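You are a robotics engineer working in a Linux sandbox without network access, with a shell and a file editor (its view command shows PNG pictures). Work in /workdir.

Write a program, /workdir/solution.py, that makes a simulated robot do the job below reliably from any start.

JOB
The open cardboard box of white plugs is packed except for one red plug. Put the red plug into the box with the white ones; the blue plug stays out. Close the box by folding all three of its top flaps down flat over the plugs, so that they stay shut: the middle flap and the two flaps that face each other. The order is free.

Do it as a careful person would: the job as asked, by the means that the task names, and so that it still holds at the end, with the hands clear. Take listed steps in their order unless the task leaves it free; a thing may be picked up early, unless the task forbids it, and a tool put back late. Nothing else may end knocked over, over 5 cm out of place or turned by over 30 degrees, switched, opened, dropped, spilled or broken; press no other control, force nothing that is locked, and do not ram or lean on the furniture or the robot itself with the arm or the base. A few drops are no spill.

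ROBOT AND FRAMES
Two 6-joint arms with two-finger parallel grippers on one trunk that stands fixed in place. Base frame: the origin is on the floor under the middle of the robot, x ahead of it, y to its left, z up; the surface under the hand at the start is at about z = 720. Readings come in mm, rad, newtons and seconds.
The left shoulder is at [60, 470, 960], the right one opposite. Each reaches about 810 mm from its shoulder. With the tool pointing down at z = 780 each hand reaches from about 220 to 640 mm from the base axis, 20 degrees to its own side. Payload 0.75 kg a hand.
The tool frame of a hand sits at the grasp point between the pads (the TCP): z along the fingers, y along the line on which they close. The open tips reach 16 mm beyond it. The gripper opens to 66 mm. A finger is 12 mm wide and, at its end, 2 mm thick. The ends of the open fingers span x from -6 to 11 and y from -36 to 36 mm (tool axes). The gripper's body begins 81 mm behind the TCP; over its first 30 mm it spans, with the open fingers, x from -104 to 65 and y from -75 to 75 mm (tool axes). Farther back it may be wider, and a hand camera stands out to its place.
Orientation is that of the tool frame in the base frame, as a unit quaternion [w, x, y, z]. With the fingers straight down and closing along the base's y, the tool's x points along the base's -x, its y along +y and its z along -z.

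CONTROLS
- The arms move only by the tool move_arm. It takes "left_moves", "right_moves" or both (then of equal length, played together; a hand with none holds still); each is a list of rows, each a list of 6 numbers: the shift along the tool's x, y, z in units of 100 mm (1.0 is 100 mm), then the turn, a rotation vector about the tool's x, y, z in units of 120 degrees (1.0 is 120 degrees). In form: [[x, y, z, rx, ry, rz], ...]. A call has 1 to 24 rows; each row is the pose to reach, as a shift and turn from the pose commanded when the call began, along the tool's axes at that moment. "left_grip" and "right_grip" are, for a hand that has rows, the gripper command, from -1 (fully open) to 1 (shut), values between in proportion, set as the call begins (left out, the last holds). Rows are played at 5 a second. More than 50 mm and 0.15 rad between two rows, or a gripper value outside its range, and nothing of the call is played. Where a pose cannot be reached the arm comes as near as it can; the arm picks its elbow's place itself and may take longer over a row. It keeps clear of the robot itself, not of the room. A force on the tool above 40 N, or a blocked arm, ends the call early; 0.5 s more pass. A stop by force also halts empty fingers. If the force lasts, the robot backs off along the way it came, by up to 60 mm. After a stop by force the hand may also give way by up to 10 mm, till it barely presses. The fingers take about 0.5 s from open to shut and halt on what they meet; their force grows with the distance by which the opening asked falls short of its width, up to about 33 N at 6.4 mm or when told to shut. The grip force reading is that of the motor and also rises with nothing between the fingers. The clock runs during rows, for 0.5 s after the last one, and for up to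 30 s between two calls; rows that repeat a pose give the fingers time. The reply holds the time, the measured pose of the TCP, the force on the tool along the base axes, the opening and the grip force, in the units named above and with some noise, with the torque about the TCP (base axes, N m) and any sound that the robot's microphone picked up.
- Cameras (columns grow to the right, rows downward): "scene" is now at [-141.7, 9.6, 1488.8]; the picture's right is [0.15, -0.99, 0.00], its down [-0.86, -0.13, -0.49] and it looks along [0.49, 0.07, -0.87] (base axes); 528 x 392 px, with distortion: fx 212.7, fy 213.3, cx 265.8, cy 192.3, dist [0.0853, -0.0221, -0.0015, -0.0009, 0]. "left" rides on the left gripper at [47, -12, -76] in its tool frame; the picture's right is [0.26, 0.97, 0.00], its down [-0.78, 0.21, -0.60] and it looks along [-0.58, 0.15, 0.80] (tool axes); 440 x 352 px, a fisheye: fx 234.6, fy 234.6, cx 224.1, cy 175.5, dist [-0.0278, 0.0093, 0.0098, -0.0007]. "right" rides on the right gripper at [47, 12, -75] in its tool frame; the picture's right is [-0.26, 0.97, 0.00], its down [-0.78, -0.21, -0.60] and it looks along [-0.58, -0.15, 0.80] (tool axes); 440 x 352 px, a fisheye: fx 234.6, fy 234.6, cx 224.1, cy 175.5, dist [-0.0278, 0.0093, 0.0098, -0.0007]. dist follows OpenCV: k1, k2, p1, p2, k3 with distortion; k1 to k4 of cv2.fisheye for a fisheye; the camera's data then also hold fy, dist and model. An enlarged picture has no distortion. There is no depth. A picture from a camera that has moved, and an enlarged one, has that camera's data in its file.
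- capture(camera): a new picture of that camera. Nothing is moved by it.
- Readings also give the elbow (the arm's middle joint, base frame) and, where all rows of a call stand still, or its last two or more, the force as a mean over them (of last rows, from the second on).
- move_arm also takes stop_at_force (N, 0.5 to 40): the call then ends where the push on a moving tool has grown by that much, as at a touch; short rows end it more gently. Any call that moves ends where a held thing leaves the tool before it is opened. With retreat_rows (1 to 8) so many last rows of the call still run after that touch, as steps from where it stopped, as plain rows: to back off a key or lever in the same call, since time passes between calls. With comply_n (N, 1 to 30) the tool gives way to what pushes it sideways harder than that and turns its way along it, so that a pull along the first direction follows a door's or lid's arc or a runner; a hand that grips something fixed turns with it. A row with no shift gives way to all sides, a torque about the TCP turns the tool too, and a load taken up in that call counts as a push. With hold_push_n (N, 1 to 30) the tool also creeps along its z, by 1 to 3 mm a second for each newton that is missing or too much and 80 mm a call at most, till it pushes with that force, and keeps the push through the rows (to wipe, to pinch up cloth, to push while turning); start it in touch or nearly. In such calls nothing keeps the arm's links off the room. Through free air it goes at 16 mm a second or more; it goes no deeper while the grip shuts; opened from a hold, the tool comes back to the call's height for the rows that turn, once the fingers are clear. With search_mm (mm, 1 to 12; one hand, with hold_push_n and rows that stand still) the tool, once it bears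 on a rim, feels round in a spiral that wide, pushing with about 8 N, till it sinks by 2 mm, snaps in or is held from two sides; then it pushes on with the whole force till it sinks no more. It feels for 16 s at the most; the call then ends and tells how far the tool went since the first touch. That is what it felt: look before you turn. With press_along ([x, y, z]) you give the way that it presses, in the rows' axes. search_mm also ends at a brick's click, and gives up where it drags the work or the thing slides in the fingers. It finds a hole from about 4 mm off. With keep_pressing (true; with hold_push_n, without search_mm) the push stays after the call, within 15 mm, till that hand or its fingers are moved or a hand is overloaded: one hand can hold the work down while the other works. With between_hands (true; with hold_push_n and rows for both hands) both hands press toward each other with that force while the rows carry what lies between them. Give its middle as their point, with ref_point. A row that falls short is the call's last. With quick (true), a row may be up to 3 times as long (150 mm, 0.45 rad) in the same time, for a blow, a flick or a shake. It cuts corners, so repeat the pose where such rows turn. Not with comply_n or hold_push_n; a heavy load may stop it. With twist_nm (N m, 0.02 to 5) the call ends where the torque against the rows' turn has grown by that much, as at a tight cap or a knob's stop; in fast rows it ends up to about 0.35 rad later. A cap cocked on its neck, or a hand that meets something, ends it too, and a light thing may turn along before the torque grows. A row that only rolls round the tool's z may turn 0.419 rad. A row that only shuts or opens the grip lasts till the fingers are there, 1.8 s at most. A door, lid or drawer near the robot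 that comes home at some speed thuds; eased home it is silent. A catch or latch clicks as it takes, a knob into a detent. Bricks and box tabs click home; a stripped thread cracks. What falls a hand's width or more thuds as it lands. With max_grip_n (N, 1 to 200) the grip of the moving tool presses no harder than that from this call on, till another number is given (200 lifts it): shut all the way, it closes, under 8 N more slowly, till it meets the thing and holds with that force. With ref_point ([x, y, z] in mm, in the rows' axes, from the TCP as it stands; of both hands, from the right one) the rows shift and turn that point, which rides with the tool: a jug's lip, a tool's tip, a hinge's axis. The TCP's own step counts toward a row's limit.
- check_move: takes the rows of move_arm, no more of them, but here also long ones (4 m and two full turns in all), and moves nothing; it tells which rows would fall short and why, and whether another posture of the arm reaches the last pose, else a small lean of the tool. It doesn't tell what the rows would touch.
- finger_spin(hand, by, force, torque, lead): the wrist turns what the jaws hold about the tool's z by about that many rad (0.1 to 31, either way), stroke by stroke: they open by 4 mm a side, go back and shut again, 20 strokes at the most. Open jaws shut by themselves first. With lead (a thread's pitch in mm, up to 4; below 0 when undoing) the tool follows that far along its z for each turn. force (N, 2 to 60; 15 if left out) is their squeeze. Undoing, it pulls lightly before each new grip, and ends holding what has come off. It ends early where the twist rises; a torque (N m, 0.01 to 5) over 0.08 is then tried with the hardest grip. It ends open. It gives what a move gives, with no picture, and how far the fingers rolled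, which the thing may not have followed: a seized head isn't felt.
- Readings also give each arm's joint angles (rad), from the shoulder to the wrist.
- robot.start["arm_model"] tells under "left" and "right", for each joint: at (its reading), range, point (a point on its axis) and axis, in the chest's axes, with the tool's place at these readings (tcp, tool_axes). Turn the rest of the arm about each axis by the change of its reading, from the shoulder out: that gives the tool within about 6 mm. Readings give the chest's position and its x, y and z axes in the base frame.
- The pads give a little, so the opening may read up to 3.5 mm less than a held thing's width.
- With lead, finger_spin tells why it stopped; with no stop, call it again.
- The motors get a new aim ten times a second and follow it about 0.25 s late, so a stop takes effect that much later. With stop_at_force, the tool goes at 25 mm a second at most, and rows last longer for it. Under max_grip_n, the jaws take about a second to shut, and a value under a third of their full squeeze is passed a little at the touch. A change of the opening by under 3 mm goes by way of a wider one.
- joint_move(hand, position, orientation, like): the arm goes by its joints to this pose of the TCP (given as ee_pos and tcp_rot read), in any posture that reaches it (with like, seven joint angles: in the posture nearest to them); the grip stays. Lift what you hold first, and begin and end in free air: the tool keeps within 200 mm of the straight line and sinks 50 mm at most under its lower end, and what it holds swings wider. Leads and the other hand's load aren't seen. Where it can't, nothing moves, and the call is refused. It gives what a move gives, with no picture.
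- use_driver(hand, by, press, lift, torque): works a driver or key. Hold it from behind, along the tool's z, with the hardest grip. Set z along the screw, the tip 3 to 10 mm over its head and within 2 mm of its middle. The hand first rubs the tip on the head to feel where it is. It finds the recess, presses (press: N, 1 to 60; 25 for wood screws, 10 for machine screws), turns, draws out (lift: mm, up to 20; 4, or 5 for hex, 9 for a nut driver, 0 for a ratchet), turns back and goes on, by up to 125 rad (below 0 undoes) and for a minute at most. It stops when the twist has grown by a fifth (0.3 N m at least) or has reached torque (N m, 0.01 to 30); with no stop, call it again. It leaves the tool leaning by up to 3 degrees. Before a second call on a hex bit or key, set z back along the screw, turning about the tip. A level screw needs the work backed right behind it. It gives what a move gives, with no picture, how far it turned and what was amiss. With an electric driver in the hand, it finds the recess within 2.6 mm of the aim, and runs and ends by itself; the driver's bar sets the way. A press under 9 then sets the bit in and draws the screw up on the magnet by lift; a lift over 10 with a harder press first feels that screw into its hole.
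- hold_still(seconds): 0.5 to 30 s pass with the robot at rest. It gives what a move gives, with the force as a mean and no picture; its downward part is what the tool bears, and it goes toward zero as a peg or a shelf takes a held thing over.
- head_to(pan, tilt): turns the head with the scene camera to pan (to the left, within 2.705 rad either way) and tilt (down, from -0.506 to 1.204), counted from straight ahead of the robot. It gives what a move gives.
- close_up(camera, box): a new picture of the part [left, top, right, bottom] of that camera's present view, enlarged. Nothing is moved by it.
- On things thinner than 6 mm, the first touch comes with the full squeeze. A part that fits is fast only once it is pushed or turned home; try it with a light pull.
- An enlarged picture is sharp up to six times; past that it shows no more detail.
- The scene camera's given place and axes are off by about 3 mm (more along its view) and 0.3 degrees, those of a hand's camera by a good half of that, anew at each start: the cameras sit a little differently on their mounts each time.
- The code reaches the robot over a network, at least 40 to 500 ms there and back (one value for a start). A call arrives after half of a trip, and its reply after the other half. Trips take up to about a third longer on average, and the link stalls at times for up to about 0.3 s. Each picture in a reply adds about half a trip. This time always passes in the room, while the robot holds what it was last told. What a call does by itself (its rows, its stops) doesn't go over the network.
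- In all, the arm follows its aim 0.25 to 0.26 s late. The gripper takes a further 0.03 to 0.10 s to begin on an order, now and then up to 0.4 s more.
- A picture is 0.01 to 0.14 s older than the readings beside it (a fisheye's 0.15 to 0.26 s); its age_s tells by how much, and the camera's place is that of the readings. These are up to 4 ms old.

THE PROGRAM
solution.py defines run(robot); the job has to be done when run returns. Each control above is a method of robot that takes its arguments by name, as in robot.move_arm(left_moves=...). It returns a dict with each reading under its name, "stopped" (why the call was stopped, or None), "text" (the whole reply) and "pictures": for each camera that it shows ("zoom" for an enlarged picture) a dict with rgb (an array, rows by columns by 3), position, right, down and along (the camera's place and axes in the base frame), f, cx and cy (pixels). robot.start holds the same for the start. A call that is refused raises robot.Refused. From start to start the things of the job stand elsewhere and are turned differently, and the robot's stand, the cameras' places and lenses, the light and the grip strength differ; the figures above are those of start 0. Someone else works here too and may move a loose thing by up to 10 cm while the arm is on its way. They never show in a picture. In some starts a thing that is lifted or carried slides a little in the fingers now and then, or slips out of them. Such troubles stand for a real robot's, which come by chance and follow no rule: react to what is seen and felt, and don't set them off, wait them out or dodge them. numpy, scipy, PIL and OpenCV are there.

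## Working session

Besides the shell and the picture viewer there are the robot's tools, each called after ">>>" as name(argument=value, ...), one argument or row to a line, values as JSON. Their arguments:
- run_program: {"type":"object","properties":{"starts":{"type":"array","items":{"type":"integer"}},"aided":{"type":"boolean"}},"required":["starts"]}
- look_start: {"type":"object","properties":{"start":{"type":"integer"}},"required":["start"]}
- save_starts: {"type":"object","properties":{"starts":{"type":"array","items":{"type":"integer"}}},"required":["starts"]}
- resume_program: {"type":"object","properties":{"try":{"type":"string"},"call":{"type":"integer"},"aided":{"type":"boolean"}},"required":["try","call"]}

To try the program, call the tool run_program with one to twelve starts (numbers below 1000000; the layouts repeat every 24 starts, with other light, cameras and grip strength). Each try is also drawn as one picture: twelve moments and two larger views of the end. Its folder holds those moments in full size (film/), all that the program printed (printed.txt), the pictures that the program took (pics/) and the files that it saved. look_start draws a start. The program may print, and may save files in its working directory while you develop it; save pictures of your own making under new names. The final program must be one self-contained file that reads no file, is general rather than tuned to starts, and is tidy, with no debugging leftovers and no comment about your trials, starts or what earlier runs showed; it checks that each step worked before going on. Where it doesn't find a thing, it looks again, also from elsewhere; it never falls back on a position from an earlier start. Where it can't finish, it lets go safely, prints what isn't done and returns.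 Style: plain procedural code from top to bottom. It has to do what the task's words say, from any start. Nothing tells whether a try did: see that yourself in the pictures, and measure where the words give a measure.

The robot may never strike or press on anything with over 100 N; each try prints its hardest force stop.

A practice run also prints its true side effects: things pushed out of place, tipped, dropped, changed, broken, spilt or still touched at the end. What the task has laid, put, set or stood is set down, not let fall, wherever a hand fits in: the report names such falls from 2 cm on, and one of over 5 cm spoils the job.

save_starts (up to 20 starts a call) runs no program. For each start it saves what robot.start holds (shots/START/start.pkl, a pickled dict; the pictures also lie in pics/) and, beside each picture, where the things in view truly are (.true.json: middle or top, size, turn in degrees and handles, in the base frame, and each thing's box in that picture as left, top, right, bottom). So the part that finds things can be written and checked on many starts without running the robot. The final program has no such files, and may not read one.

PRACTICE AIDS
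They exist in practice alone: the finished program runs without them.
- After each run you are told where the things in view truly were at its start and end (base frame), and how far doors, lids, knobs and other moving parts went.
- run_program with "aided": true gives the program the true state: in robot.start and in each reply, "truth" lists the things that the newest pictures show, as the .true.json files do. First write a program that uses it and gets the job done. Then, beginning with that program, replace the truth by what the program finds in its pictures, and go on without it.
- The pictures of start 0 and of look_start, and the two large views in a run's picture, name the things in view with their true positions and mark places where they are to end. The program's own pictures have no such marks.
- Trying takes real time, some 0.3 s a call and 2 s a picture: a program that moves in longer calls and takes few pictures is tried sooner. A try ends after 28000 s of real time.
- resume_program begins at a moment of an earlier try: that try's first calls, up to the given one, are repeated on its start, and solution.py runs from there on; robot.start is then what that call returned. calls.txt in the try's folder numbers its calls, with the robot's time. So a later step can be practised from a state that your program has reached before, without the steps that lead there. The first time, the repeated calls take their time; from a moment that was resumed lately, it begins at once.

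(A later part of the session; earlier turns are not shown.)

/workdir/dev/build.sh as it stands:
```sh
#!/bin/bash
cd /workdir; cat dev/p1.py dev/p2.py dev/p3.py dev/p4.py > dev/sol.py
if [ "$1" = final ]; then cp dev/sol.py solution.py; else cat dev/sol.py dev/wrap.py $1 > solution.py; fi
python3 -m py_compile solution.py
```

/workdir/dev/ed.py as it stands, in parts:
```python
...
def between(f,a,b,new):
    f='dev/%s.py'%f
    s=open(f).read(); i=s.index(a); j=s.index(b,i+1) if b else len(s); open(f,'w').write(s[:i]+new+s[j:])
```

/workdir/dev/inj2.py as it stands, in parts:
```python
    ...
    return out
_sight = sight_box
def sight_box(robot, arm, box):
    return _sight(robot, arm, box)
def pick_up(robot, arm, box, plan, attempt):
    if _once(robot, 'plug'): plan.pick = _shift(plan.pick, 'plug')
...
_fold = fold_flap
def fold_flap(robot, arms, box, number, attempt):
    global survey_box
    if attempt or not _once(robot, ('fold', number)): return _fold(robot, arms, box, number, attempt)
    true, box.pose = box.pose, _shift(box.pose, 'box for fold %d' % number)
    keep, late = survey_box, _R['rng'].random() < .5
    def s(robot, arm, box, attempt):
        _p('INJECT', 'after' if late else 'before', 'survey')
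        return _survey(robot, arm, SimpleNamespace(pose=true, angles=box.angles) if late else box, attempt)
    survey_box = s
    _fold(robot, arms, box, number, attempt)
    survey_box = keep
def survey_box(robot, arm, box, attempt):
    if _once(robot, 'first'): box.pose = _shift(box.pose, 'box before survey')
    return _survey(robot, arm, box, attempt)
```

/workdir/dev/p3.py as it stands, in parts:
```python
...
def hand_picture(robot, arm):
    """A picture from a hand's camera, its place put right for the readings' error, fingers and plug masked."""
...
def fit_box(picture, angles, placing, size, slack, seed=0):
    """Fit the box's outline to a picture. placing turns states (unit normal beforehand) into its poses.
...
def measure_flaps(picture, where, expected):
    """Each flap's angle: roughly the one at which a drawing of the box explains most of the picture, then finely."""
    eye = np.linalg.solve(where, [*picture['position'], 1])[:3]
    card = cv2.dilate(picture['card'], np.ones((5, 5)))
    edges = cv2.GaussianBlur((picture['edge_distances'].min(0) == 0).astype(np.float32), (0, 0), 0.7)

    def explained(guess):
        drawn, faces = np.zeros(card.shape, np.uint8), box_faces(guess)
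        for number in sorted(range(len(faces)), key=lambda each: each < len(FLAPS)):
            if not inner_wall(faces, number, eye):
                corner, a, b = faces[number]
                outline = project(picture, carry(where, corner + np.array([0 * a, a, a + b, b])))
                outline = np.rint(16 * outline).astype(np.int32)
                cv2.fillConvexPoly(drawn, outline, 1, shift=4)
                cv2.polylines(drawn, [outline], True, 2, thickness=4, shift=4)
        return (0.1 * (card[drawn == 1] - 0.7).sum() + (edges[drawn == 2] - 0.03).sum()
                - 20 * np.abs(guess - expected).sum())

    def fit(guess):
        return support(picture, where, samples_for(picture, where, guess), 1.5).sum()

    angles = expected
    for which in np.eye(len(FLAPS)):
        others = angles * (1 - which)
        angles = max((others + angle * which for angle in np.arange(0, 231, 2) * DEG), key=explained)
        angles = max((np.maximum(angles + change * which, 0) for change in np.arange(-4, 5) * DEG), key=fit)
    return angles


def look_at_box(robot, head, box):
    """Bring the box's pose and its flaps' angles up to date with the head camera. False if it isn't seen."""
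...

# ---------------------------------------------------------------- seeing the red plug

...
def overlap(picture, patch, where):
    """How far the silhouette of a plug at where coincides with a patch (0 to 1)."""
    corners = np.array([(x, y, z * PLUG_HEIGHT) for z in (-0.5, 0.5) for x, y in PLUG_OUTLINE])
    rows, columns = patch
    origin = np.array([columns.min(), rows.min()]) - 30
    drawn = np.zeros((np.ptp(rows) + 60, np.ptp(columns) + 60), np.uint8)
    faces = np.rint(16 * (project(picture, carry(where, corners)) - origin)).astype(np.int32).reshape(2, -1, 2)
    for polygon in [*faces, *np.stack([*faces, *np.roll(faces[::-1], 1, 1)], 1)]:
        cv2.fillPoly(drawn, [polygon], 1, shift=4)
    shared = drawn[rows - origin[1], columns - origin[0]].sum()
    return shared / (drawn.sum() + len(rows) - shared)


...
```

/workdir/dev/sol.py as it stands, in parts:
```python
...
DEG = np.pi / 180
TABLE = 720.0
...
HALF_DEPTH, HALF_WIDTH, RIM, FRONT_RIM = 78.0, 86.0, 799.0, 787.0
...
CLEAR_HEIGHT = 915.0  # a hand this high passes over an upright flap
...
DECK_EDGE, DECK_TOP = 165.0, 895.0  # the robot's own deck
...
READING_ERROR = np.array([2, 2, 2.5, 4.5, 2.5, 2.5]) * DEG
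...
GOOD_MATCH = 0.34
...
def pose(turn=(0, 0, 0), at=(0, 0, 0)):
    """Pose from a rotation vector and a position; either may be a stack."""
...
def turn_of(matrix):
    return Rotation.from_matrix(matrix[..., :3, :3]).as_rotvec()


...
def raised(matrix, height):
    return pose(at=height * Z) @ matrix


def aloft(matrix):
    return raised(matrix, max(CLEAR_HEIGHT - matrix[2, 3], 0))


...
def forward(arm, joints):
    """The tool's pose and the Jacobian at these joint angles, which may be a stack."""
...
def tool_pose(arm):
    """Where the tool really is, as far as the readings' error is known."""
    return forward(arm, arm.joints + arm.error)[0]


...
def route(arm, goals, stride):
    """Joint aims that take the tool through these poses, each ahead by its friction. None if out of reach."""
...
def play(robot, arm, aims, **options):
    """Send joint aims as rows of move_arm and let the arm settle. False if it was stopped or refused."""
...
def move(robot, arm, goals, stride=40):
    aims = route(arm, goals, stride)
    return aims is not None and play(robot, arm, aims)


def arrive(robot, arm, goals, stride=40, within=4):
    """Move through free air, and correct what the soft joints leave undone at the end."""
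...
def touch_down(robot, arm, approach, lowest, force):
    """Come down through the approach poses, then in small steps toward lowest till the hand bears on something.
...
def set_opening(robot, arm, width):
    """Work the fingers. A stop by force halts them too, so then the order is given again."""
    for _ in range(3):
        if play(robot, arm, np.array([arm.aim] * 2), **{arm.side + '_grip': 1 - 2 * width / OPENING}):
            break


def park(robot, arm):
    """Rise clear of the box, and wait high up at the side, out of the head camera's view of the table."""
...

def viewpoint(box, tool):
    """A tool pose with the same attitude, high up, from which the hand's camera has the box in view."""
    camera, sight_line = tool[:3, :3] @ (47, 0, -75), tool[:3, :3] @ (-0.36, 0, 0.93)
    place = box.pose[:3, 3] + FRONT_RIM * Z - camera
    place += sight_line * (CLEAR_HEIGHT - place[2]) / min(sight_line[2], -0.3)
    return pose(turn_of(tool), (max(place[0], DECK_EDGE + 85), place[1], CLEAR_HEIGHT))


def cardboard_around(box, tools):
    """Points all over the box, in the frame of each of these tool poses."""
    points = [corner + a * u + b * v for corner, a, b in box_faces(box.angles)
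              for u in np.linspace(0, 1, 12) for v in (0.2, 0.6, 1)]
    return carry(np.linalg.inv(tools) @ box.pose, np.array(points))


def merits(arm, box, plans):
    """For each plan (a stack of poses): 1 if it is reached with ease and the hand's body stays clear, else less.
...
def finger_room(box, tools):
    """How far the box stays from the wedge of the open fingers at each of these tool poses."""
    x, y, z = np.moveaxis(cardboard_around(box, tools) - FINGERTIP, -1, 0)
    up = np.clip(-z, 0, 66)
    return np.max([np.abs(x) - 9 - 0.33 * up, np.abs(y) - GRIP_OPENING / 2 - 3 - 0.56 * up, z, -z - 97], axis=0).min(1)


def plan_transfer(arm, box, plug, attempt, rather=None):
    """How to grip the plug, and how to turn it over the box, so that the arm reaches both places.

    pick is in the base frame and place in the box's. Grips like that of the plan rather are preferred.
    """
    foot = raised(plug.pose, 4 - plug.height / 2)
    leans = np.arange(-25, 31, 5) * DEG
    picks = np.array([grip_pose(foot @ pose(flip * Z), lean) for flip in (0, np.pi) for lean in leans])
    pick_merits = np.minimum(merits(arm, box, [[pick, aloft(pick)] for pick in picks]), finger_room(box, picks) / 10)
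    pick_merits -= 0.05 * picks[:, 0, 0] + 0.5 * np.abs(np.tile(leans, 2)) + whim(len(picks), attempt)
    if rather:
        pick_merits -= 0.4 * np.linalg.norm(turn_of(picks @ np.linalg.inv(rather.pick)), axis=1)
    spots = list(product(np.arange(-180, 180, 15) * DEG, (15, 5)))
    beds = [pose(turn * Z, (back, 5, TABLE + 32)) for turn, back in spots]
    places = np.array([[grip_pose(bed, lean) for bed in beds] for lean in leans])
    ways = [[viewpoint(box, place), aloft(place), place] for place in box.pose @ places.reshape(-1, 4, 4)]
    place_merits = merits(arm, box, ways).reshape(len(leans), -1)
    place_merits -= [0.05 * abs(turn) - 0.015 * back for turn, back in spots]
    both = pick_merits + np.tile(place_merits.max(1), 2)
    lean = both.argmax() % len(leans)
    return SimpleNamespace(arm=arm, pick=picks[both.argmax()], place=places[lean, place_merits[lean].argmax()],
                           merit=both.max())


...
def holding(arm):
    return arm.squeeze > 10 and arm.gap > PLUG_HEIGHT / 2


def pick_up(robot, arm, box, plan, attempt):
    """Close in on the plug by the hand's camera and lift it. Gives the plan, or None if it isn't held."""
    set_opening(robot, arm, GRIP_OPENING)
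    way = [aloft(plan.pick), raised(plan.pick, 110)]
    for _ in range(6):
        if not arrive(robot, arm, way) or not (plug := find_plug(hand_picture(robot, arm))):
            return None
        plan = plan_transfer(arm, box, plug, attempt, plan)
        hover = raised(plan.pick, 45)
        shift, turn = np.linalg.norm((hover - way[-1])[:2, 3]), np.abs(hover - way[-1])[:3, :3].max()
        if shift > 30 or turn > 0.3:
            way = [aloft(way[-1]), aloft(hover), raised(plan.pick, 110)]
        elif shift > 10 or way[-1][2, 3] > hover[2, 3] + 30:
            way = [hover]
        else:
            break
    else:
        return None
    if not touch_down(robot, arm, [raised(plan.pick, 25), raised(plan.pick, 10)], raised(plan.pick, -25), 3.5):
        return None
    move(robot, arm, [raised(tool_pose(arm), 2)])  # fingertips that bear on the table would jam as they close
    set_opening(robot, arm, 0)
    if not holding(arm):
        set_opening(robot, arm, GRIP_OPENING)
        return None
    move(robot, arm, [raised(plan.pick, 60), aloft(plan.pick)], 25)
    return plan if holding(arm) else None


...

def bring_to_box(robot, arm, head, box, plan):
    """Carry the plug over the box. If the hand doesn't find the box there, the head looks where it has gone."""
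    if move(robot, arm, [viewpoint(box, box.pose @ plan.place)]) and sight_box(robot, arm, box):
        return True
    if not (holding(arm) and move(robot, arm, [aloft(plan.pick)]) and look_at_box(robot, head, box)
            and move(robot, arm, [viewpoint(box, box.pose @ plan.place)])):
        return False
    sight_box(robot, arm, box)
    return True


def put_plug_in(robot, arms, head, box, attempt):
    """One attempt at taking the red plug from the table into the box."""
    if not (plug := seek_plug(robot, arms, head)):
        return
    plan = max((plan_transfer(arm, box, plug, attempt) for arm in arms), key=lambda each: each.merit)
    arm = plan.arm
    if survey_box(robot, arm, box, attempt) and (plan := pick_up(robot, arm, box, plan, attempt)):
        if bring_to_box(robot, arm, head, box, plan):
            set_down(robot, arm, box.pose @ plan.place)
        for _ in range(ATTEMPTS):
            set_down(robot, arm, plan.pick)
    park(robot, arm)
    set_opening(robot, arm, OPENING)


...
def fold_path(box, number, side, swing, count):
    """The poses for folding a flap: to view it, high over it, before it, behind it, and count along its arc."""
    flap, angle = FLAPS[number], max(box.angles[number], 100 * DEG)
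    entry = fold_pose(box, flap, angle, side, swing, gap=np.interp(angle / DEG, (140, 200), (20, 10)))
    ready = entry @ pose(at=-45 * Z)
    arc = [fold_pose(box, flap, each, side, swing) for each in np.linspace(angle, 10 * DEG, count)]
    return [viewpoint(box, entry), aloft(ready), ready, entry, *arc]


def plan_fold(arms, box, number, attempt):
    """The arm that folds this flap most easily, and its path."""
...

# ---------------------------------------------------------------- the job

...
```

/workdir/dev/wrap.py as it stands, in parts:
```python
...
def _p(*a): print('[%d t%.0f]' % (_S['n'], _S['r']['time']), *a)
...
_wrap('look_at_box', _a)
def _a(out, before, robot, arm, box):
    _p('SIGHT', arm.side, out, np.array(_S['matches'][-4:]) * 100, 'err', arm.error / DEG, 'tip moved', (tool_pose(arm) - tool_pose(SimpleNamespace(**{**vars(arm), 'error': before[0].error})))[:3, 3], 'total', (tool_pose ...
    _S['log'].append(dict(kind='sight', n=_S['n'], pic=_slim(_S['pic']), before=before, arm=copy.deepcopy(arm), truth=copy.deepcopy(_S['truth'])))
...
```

```bash
cd /workdir && python3 - <<'E'
import sys; sys.path.insert(0,'dev'); from ed import *
sub('p3','''    """How far the silhouette of a plug at where coincides with a patch (0 to 1)."""
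    corners = np.array([(x, y, z * PLUG''','''    """How far the silhouette of a plug at where coincides with a patch (0 to 1), which lacks its blurred rim."""
    corners = 0.96 * np.array([(x, y, z * PLUG''')
between('p3','def sight_box','# ---------------------------------------------------------------- seeing the red','''def sight_box(robot, arm, box, attempt):
    """Learn the error of an arm's readings from how its camera sees the box. False if it doesn't see it there.

    A large correction rather means that the box was moved, so it is only believed in later attempts.
    """
    picture = hand_picture(robot, arm)
    spread = np.linalg.cholesky(arm.doubt + np.eye(6) * (0.5 * DEG) ** 2)

    def really(states):
        return forward(arm, arm.joints + arm.error + states @ spread.T)[0]

    def placing(states):
        return tool_pose(arm) @ np.linalg.inv(really(states)) @ box.pose

    fits = [fit_box(picture, box.angles, placing, 6, slack, seed) for seed, slack in enumerate((20, 12, 12, 7))]
    state, covariance, match = max(fits, key=lambda fit: fit[2])
    if match < GOOD_MATCH or np.linalg.norm((really(state) - tool_pose(arm))[:3, 3]) > 25 + 10 * attempt:
        return False
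    arm.error, arm.doubt = arm.error + spread @ state, spread @ covariance @ spread.T
    return True


def survey_box(robot, arm, box, attempt):
    """Learn the readings' error afresh, from the arm's own side of the box, from where all of it shows."""
    arm.error, arm.doubt = np.zeros(6), np.diag(READING_ERROR ** 2)
    slanted = pose(-arm.sign * (35, 45, 25)[attempt % 3] * DEG * X) @ pose(np.pi * Y)
    return move(robot, arm, [viewpoint(box.pose, FRONT_RIM, slanted)]) and sight_box(robot, arm, box, attempt)


''')
sub('p3','np.arange(0, 231, 2)','np.arange(0, 251, 2)')
between('p2','def viewpoint','def cardboard_around','''def viewpoint(where, height, tool):
    """A tool pose with the same attitude, high up, from which the hand's camera sees what is there at that height."""
    camera, sight_line = tool[:3, :3] @ (47, 0, -75), tool[:3, :3] @ (-0.36, 0, 0.93)
    place = np.array([*where[:2, 3], height]) - camera
    place += sight_line * (CLEAR_HEIGHT - place[2]) / min(sight_line[2], -0.3)
    return pose(turn_of(tool), (max(place[0], DECK_EDGE + 85), place[1], CLEAR_HEIGHT))


''')
sub('p4','''    pick_merits = np.minimum(merits(arm, box, [[pick, aloft(pick)] for pick in picks]), finger_room(box, picks) / 10)
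''','''    ways = [[viewpoint(pick, TABLE, pick), aloft(pick), pick] for pick in picks]
    pick_merits = np.minimum(merits(arm, box, ways), finger_room(box, picks) / 10)
''')
sub('p4','''    ways = [[viewpoint(box, place), aloft(place), place] for place in box.pose @ places.reshape(-1, 4, 4)]
''','''    ways = [[viewpoint(box.pose, FRONT_RIM, place), aloft(place), place]
            for place in box.pose @ places.reshape(-1, 4, 4)]
''')
sub('p4','''    way = [aloft(plan.pick), raised(plan.pick, 110)]
    for _''','''    way = [viewpoint(plan.pick, TABLE, plan.pick)]
    for _''')
sub('p4','''        if shift > 30 or turn > 0.3:
            way = [aloft(way[-1]), aloft(hover), raised(plan.pick, 110)]
        elif shift > 10 or way[-1][2, 3] > hover[2, 3] + 30:
            way = [hover]
''','''        if shift > 30 or turn > 0.3 or way[-1][2, 3] > hover[2, 3] + 30:
            way = [aloft(way[-1]), aloft(hover), hover]
        elif shift > 10:
            way = [hover]
''')
sub('p4',"raised(plan.pick, 25), raised(plan.pick, 10)]","raised(plan.pick, 25), raised(plan.pick, 11)]")
between('p4','def bring_to_box','def put_plug_in','''def bring_to_box(robot, arm, head, box, plan, attempt):
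    """Carry the plug over the box. If the hand doesn't find the box there, the head looks where it has gone."""
    def view_box():
        return move(robot, arm, [viewpoint(box.pose, FRONT_RIM, box.pose @ plan.place)])

    if view_box() and sight_box(robot, arm, box, attempt):
        return True
    if not (holding(arm) and move(robot, arm, [aloft(plan.pick)]) and look_at_box(robot, head, box) and view_box()):
        return False
    sight_box(robot, arm, box, attempt)
    return True


''')
sub('p4','bring_to_box(robot, arm, head, box, plan):\n            set','bring_to_box(robot, arm, head, box, plan, attempt):\n            set')
sub('p4','return [viewpoint(box, entry),','return [viewpoint(box.pose, FRONT_RIM, entry),')
between('p4','def fold_flap','# ---------------------------------------------------------------- the job','''def fold_flap(robot, arms, box, number, attempt):
    """One attempt at folding a flap down and pressing it home.

    A first attempt is broken off if the hand doesn't find the box where it was, as it may have been moved.
    Only from close behind an upright flap does too little of the box show to tell.
    """
    arm, (view, high, ready, entry, *arc) = plan_fold(arms, box, number, attempt)
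    upright = box.angles[number] < 140 * DEG
    if (survey_box(robot, arm, box, attempt)
            and move(robot, arm, [view]) and (sight_box(robot, arm, box, attempt) or attempt > 0)
            and arrive(robot, arm, [high, ready], 20) and (sight_box(robot, arm, box, attempt) or attempt > 0 or upright)
            and arrive(robot, arm, [entry], 12) and touch_down(robot, arm, arc, raised(arc[-1], -25), 6.5)):
        box.angles[number] = 0
        move(robot, arm, [raised(arc[-1], 35)], 15)
    park(robot, arm)


''')
E
sed -i 's/def _a(out, before, robot, arm, box):/def _a(out, before, robot, arm, box, attempt):/' dev/wrap.py
python3 - <<'E'
s=open('/workdir/dev/inj2.py').read()
s=s.replace('''_sight = sight_box
def sight_box(robot, arm, box):
    return _sight(robot, arm, box)
''','')
open('/workdir/dev/inj2.py','w').write(s)
E
dev/build.sh; cat dev/o1.py; awk 'length>120{print FILENAME": "FNR}' dev/p?.py
```

```text
import sys,pickle,json,time,glob
sys.path.insert(0,'dev')
from sol import *
import sol
np.set_printoptions(precision=2,suppress=True,linewidth=200)
def truth(s):
    T=json.load(open(f'shots/{s}/pics/000_scene.true.json'))
    T=T['things'] if isinstance(T,dict) else T
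    return {t['name']:t for t in T}
def setup(s):
    st=pickle.load(open(f'shots/{s}/start.pkl','rb'));T=truth(s)
    b=T['cardboard box'];box=SimpleNamespace(pose=pose((b['yaw']+90)*DEG*Z,(*b['centre'][:2],0)),angles=np.array([100,204.3,212.3])*DEG)
    r=T.get('red plug',{'centre':[460,-180,727]})['centre']
    plug=SimpleNamespace(pose=pose(at=(r[0]+5,r[1],727.5)),height=15,width=29)
    return st,[make_arm(st,h) for h in('left','right')],box,plug
if __name__=='__main__':
  for s in range(24):
    st,arms,box,plug=setup(s);t=time.time()
    p=max((plan_transfer(a,box,plug,0) for a in arms),key=lambda p:p.merit)
    p.place=box.pose@p.place;q,room=inverse(p.arm,np.array([p.pick,aloft(p.pick),viewpoint(box,p.place),aloft(p.place),p.place]))
    print('%2d'%s,box.pose[:2,3],round(turn_of(box.pose)[2]/DEG),p.arm.side[0],'m%.2f'%p.merit,'lean',round(np.arcsin(p.pick[0,2])/DEG),'flip'*int(p.pick[0,0]>0),'turn',round(np.arctan2(*(-(np.linalg.inv(box.pose)@p.place)[1::-1,0]))/DEG),'r%.2f e%.2f'%(room.min(),q[:,2].min()),'u',round((np.linalg.inv(box.pose)@p.place@[*FINGERTIP,1])[0]),'fr%.0f'%finger_room(box,p.pick[None])[0],'%.1fs'%(time.time()-t),end=' | ')
    for n,flap in enumerate(FLAPS):
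        arm,path=plan_fold(arms,box,n,0);q,room=inverse(arm,np.array(path))
        loc=np.linalg.inv(box.pose@hinge_pose(flap))@path[-1]
        print(arm.side[0],'%+d'%np.sign(loc[0,1]),round(np.arcsin(loc[1,2])/DEG),'r%.2f e%.2f'%(room.min(),q[:,2].min()),end=' | ')
        box.angles[n]=0
    print()
dev/p4.py: 172
```

```bash
cd /workdir && python3 - <<'E'
import sys; sys.path.insert(0,'dev'); from ed import *
sub('p4','''    upright = box.angles[number] < 140 * DEG
    if (survey_box(robot, arm, box, attempt)
            and move(robot, arm, [view]) and (sight_box(robot, arm, box, attempt) or attempt > 0)
            and arrive(robot, arm, [high, ready], 20) and (sight_box(robot, arm, box, attempt) or attempt > 0 or upright)
''','''    upright = box.angles[number] < 140 * DEG

    def box_is_there():
        return sight_box(robot, arm, box, attempt) or attempt > 0

    if (survey_box(robot, arm, box, attempt) and move(robot, arm, [view]) and box_is_there()
            and arrive(robot, arm, [high, ready], 20) and (box_is_there() or upright)
''')
E
sed -i 's/viewpoint(box,p.place)/viewpoint(box.pose,FRONT_RIM,p.place),viewpoint(p.pick,TABLE,p.pick)/' dev/o1.py; dev/build.sh; (OMP_NUM_THREADS=1 python3 dev/o1.py) ; OMP_NUM_THREADS=1 python3 dev/b5.py '01[34]' '[[],[("np.arange(0, 251, 2)","np.arange(0, 231, 2)")]]'
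```

```text
 0 [348.  59.] -19 r m1.91 lean 20  turn 45 r0.26 e0.88 u 15 fr34 0.8s | r -1 25 r0.35 e0.96 | l +1 0 r0.57 e1.60 | r -1 -5 r0.19 e1.25 | 
 1 [341.  57.] 10 r m2.02 lean 20  turn 30 r0.29 e0.96 u 15 fr46 0.8s | l -1 -10 r0.45 e0.97 | l +1 0 r0.36 e1.78 | r -1 0 r0.44 e1.17 | 
 2 [336. 117.] -24 r m1.46 lean 25 flip turn -105 r0.20 e0.79 u 5 fr48 0.8s | l -1 -20 r0.39 e0.85 | l +1 0 r0.59 e1.80 | r -1 -15 r0.29 e0.89 | 
 3 [336.  77.] -6 r m1.84 lean 20  turn 45 r0.24 e0.83 u 15 fr56 0.8s | l +1 -20 r0.44 e1.00 | l +1 0 r0.61 e1.79 | r -1 0 r0.30 e1.17 | 
 4 [385.  43.] 3 r m1.92 lean 20  turn 45 r0.27 e0.90 u 15 fr32 0.8s | l +1 -25 r0.33 e0.83 | l +1 0 r0.54 e1.55 | r -1 0 r0.41 e1.12 | 
 5 [353.  99.] -11 r m1.62 lean 25  turn 45 r0.16 e0.68 u 15 fr23 0.8s | l -1 -20 r0.41 e0.90 | l +1 0 r0.66 e1.77 | r -1 0 r0.18 e0.98 | 
 6 [354.  84.] 2 r m1.74 lean 25  turn 30 r0.20 e0.79 u 15 fr22 0.8s | l -1 -15 r0.45 e0.99 | l +1 0 r0.52 e1.80 | r -1 0 r0.36 e1.01 | 
 7 [283.  87.] -1 r m1.92 lean 20  turn 45 r0.29 e0.95 u 15 fr22 0.8s | l -1 0 r0.50 e1.00 | l +1 0 r0.45 e2.00 | r -1 0 r0.31 e1.26 | 
 8 [370.  78.] -1 r m1.71 lean 25  turn 30 r0.18 e0.75 u 15 fr64 0.8s | l -1 -20 r0.40 e0.91 | l +1 0 r0.59 e1.71 | r -1 0 r0.35 e1.00 | 
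 9 [326.  63.] -17 r m1.86 lean 20  turn 45 r0.28 e0.94 u 15 fr22 0.8s | r +1 20 r0.33 e0.88 | l +1 0 r0.63 e1.71 | r -1 -5 r0.21 e1.30 | 
10 [334.  54.] -1 r m1.88 lean 15  turn 30 r0.24 e0.81 u 15 fr10 0.8s | l +1 -20 r0.44 e1.01 | l +1 0 r0.52 e1.74 | r -1 0 r0.42 e1.29 | 
11 [280.  75.] -2 r m2.02 lean 20  turn 30 r0.29 e0.96 u 15 fr59 0.8s | l -1 -5 r0.51 e1.06 | l +1 0 r0.45 e1.96 | r -1 0 r0.29 e1.34 | 
12 [387.  66.] 14 r m1.74 lean 25  turn 30 r0.23 e0.86 u 15 fr54 0.8s | l +1 -20 r0.45 e1.06 | l +1 0 r0.39 e1.68 | r -1 5 r0.34 e0.98 | 
13 [342.  73.] -13 r m1.82 lean 20  turn 45 r0.23 e0.81 u 15 fr19 0.8s | l +1 -25 r0.38 e0.89 | l +1 0 r0.64 e1.72 | r -1 -5 r0.31 e1.16 | 
14 [359.  43.] 5 r m2.04 lean 20  turn 30 r0.30 e0.97 u 15 fr32 0.8s | l -1 -20 r0.41 e0.96 | l +1 0 r0.46 e1.65 | r -1 0 r0.47 e1.22 | 
15 [330. -13.] 20 r m2.14 lean 15  turn 0 r0.41 e1.23 u 15 fr38 0.8s | l +1 -15 r0.43 e1.02 | l +1 5 r0.21 e1.54 | r -1 0 r0.54 e1.48 | 
16 [383.  73.] 16 r m1.74 lean 25  turn 30 r0.21 e0.82 u 15 fr59 0.8s | l +1 -15 r0.45 e1.02 | l +1 0 r0.35 e1.73 | r -1 10 r0.38 e1.06 | 
17 [341.  68.] -17 r m1.86 lean 20  turn 45 r0.24 e0.84 u 15 fr21 0.8s | r -1 25 r0.32 e0.90 | l +1 0 r0.61 e1.67 | r -1 -5 r0.21 e1.22 | 
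18 [385.  24.] 24 r m2.08 lean 20  turn 15 r0.31 e1.00 u 15 fr24 0.8s | l -1 -15 r0.39 e1.00 | l +1 5 r0.26 e1.54 | r -1 0 r0.34 e1.03 | 
19 [331.  71.] 4 r m1.92 lean 20  turn 45 r0.27 e0.92 u 15 fr105 0.8s | l -1 -10 r0.46 e0.98 | l +1 0 r0.44 e1.83 | r -1 0 r0.44 e1.17 | 
20 [364.  52.] 5 r m1.92 lean 20  turn 45 r0.28 e0.94 u 15 fr43 0.8s | l -1 -20 r0.41 e0.97 | l +1 0 r0.48 e1.67 | r -1 0 r0.43 e1.14 | 
21 [285.  22.] 0 r m2.14 lean 15  turn 0 r0.35 e1.05 u 15 fr11 0.8s | l +1 -15 r0.46 e1.02 | l +1 0 r0.40 e1.76 | r -1 0 r0.37 e1.58 | 
22 [322.   3.] 0 r m2.14 lean 15  turn 0 r0.33 e1.08 u 15 fr39 0.7s | l -1 -20 r0.36 e0.86 | l +1 0 r0.46 e1.59 | r -1 0 r0.45 e1.56 | 
23 [275.  57.] 1 r m2.12 lean 15  turn 30 r0.32 e1.00 u 15 fr44 0.7s | l +1 -5 r0.49 e1.01 | l +1 0 r0.38 e1.92 | r -1 0 r0.35 e1.43 | 
variant 0 155
   0  shut [0. 0. 0. 0. 0.] 0 [] open [1. 1. 2. 3. 3.] 0 [] 21>20 27>26 33>30 33>31 33>30 33>30 33>30 32>30 64>64
   1  shut [0. 0. 0. 0. 1.] 0 [] open [-2. -1. -0.  0.  1.] 0 [] 24>22 85>82 85>82 36>33 86>74 86>74 86>74 86>75 86>84
   2  shut [0. 0. 0. 1. 1.] 0 [] open [-1. -0.  0.  1.  1.] 0 [] 28>27 33>32 21>20 89>87
variant 1 155
   0  shut [0. 0. 0. 0. 0.] 0 [] open [1. 1. 2. 3. 3.] 0 [] 21>20 27>26 33>30 33>31 33>30 33>30 33>30 32>30 64>64
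   1  shut [0. 0. 0. 0. 1.] 0 [] open [-2. -1. -0.  0.  1.] 0 [] 24>22 85>82 85>82 36>33 86>74 86>74 86>74 86>75 86>84
   2  shut [0. 0. 0. 1. 1.] 0 [] open [-1. -0.  0.  1.  1.] 0 [] 28>27 33>32 21>20 89>87
```

```bash
cd /workdir && cat > dev/inj3.py <<'E'

# practice test: the plug is let go once on its way, to see how the program recovers
_R = dict(done=False)
_pick = pick_up
def pick_up(robot, arm, box, plan, attempt):
    out = _pick(robot, arm, box, plan, attempt)
    if out and not _R['done']:
        _R['done'] = True
        g = np.random.default_rng(int(abs(robot.start['left_ee_pos'][0]) * 10))
        aims = route(arm, [viewpoint(box.pose, FRONT_RIM, box.pose @ out.place)], 20)
        share = g.uniform(0, .75)
        play(robot, arm, aims[:max(1, int(share * len(aims)))])
        _p('INJECT drop at', '%.2f' % share, tool_pose(arm)[:3, 3])
        set_opening(robot, arm, 45); set_opening(robot, arm, 0)
    return out
E
dev/build.sh dev/inj3.py; cat dev/sum.py
```

```text
import sys,glob,re,pickle
sys.path.insert(0,'dev')
from sol import *
np.set_printoptions(precision=0,suppress=True,linewidth=250)
for r in sorted(glob.glob(f'runs/{sys.argv[1]}_*')):
    try: T=open(r+'/trace.txt').read().splitlines()
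    except Exception as e: print(r,e);continue
    print(r[5:],T[-1][:70])
    print('  look',' '.join(re.search(r'LOOK (.).*match (\S+)',l).expand(r'\1\2') for l in T if 'LOOK' in l),'|',re.findall(r'\[[^\]]*\]',[l for l in T if 'LOOK' in l][-1].split('TRUE')[0])[-1])
    o=[]
    for l in T:
        if 'SIGHT' in l:
            m=re.search(r'SIGHT (.)\S* (.)\S* \[(.*?)\].*tip moved \[(.*?)\]',l);sc=np.array(m[3].split(),float)
            o.append('%s%s%d%s/%.0f'%(m[1],'' if m[2]=='T' else '!',sc.max(),'' if sc.max()-sc.min()<4 else '(%d)'%sc.min(),np.linalg.norm(np.array(m[4].split(),float))))
    print('  sight',' '.join(o))
    print('  plug',' '.join(l.split('PLUG')[1].split('  [')[0].split('] y')[0].replace('  ',' ').replace(' 727.5','').replace('h 15.0 match ','')[:34] for l in T if 'PLUG' in l),'gaps',[l.split('gap')[1].split()[0] for l in T if 'grip 0' in l])
    for l in T:
        if '!!' in l or ' False to' in l: print('  ',l[:150])
```

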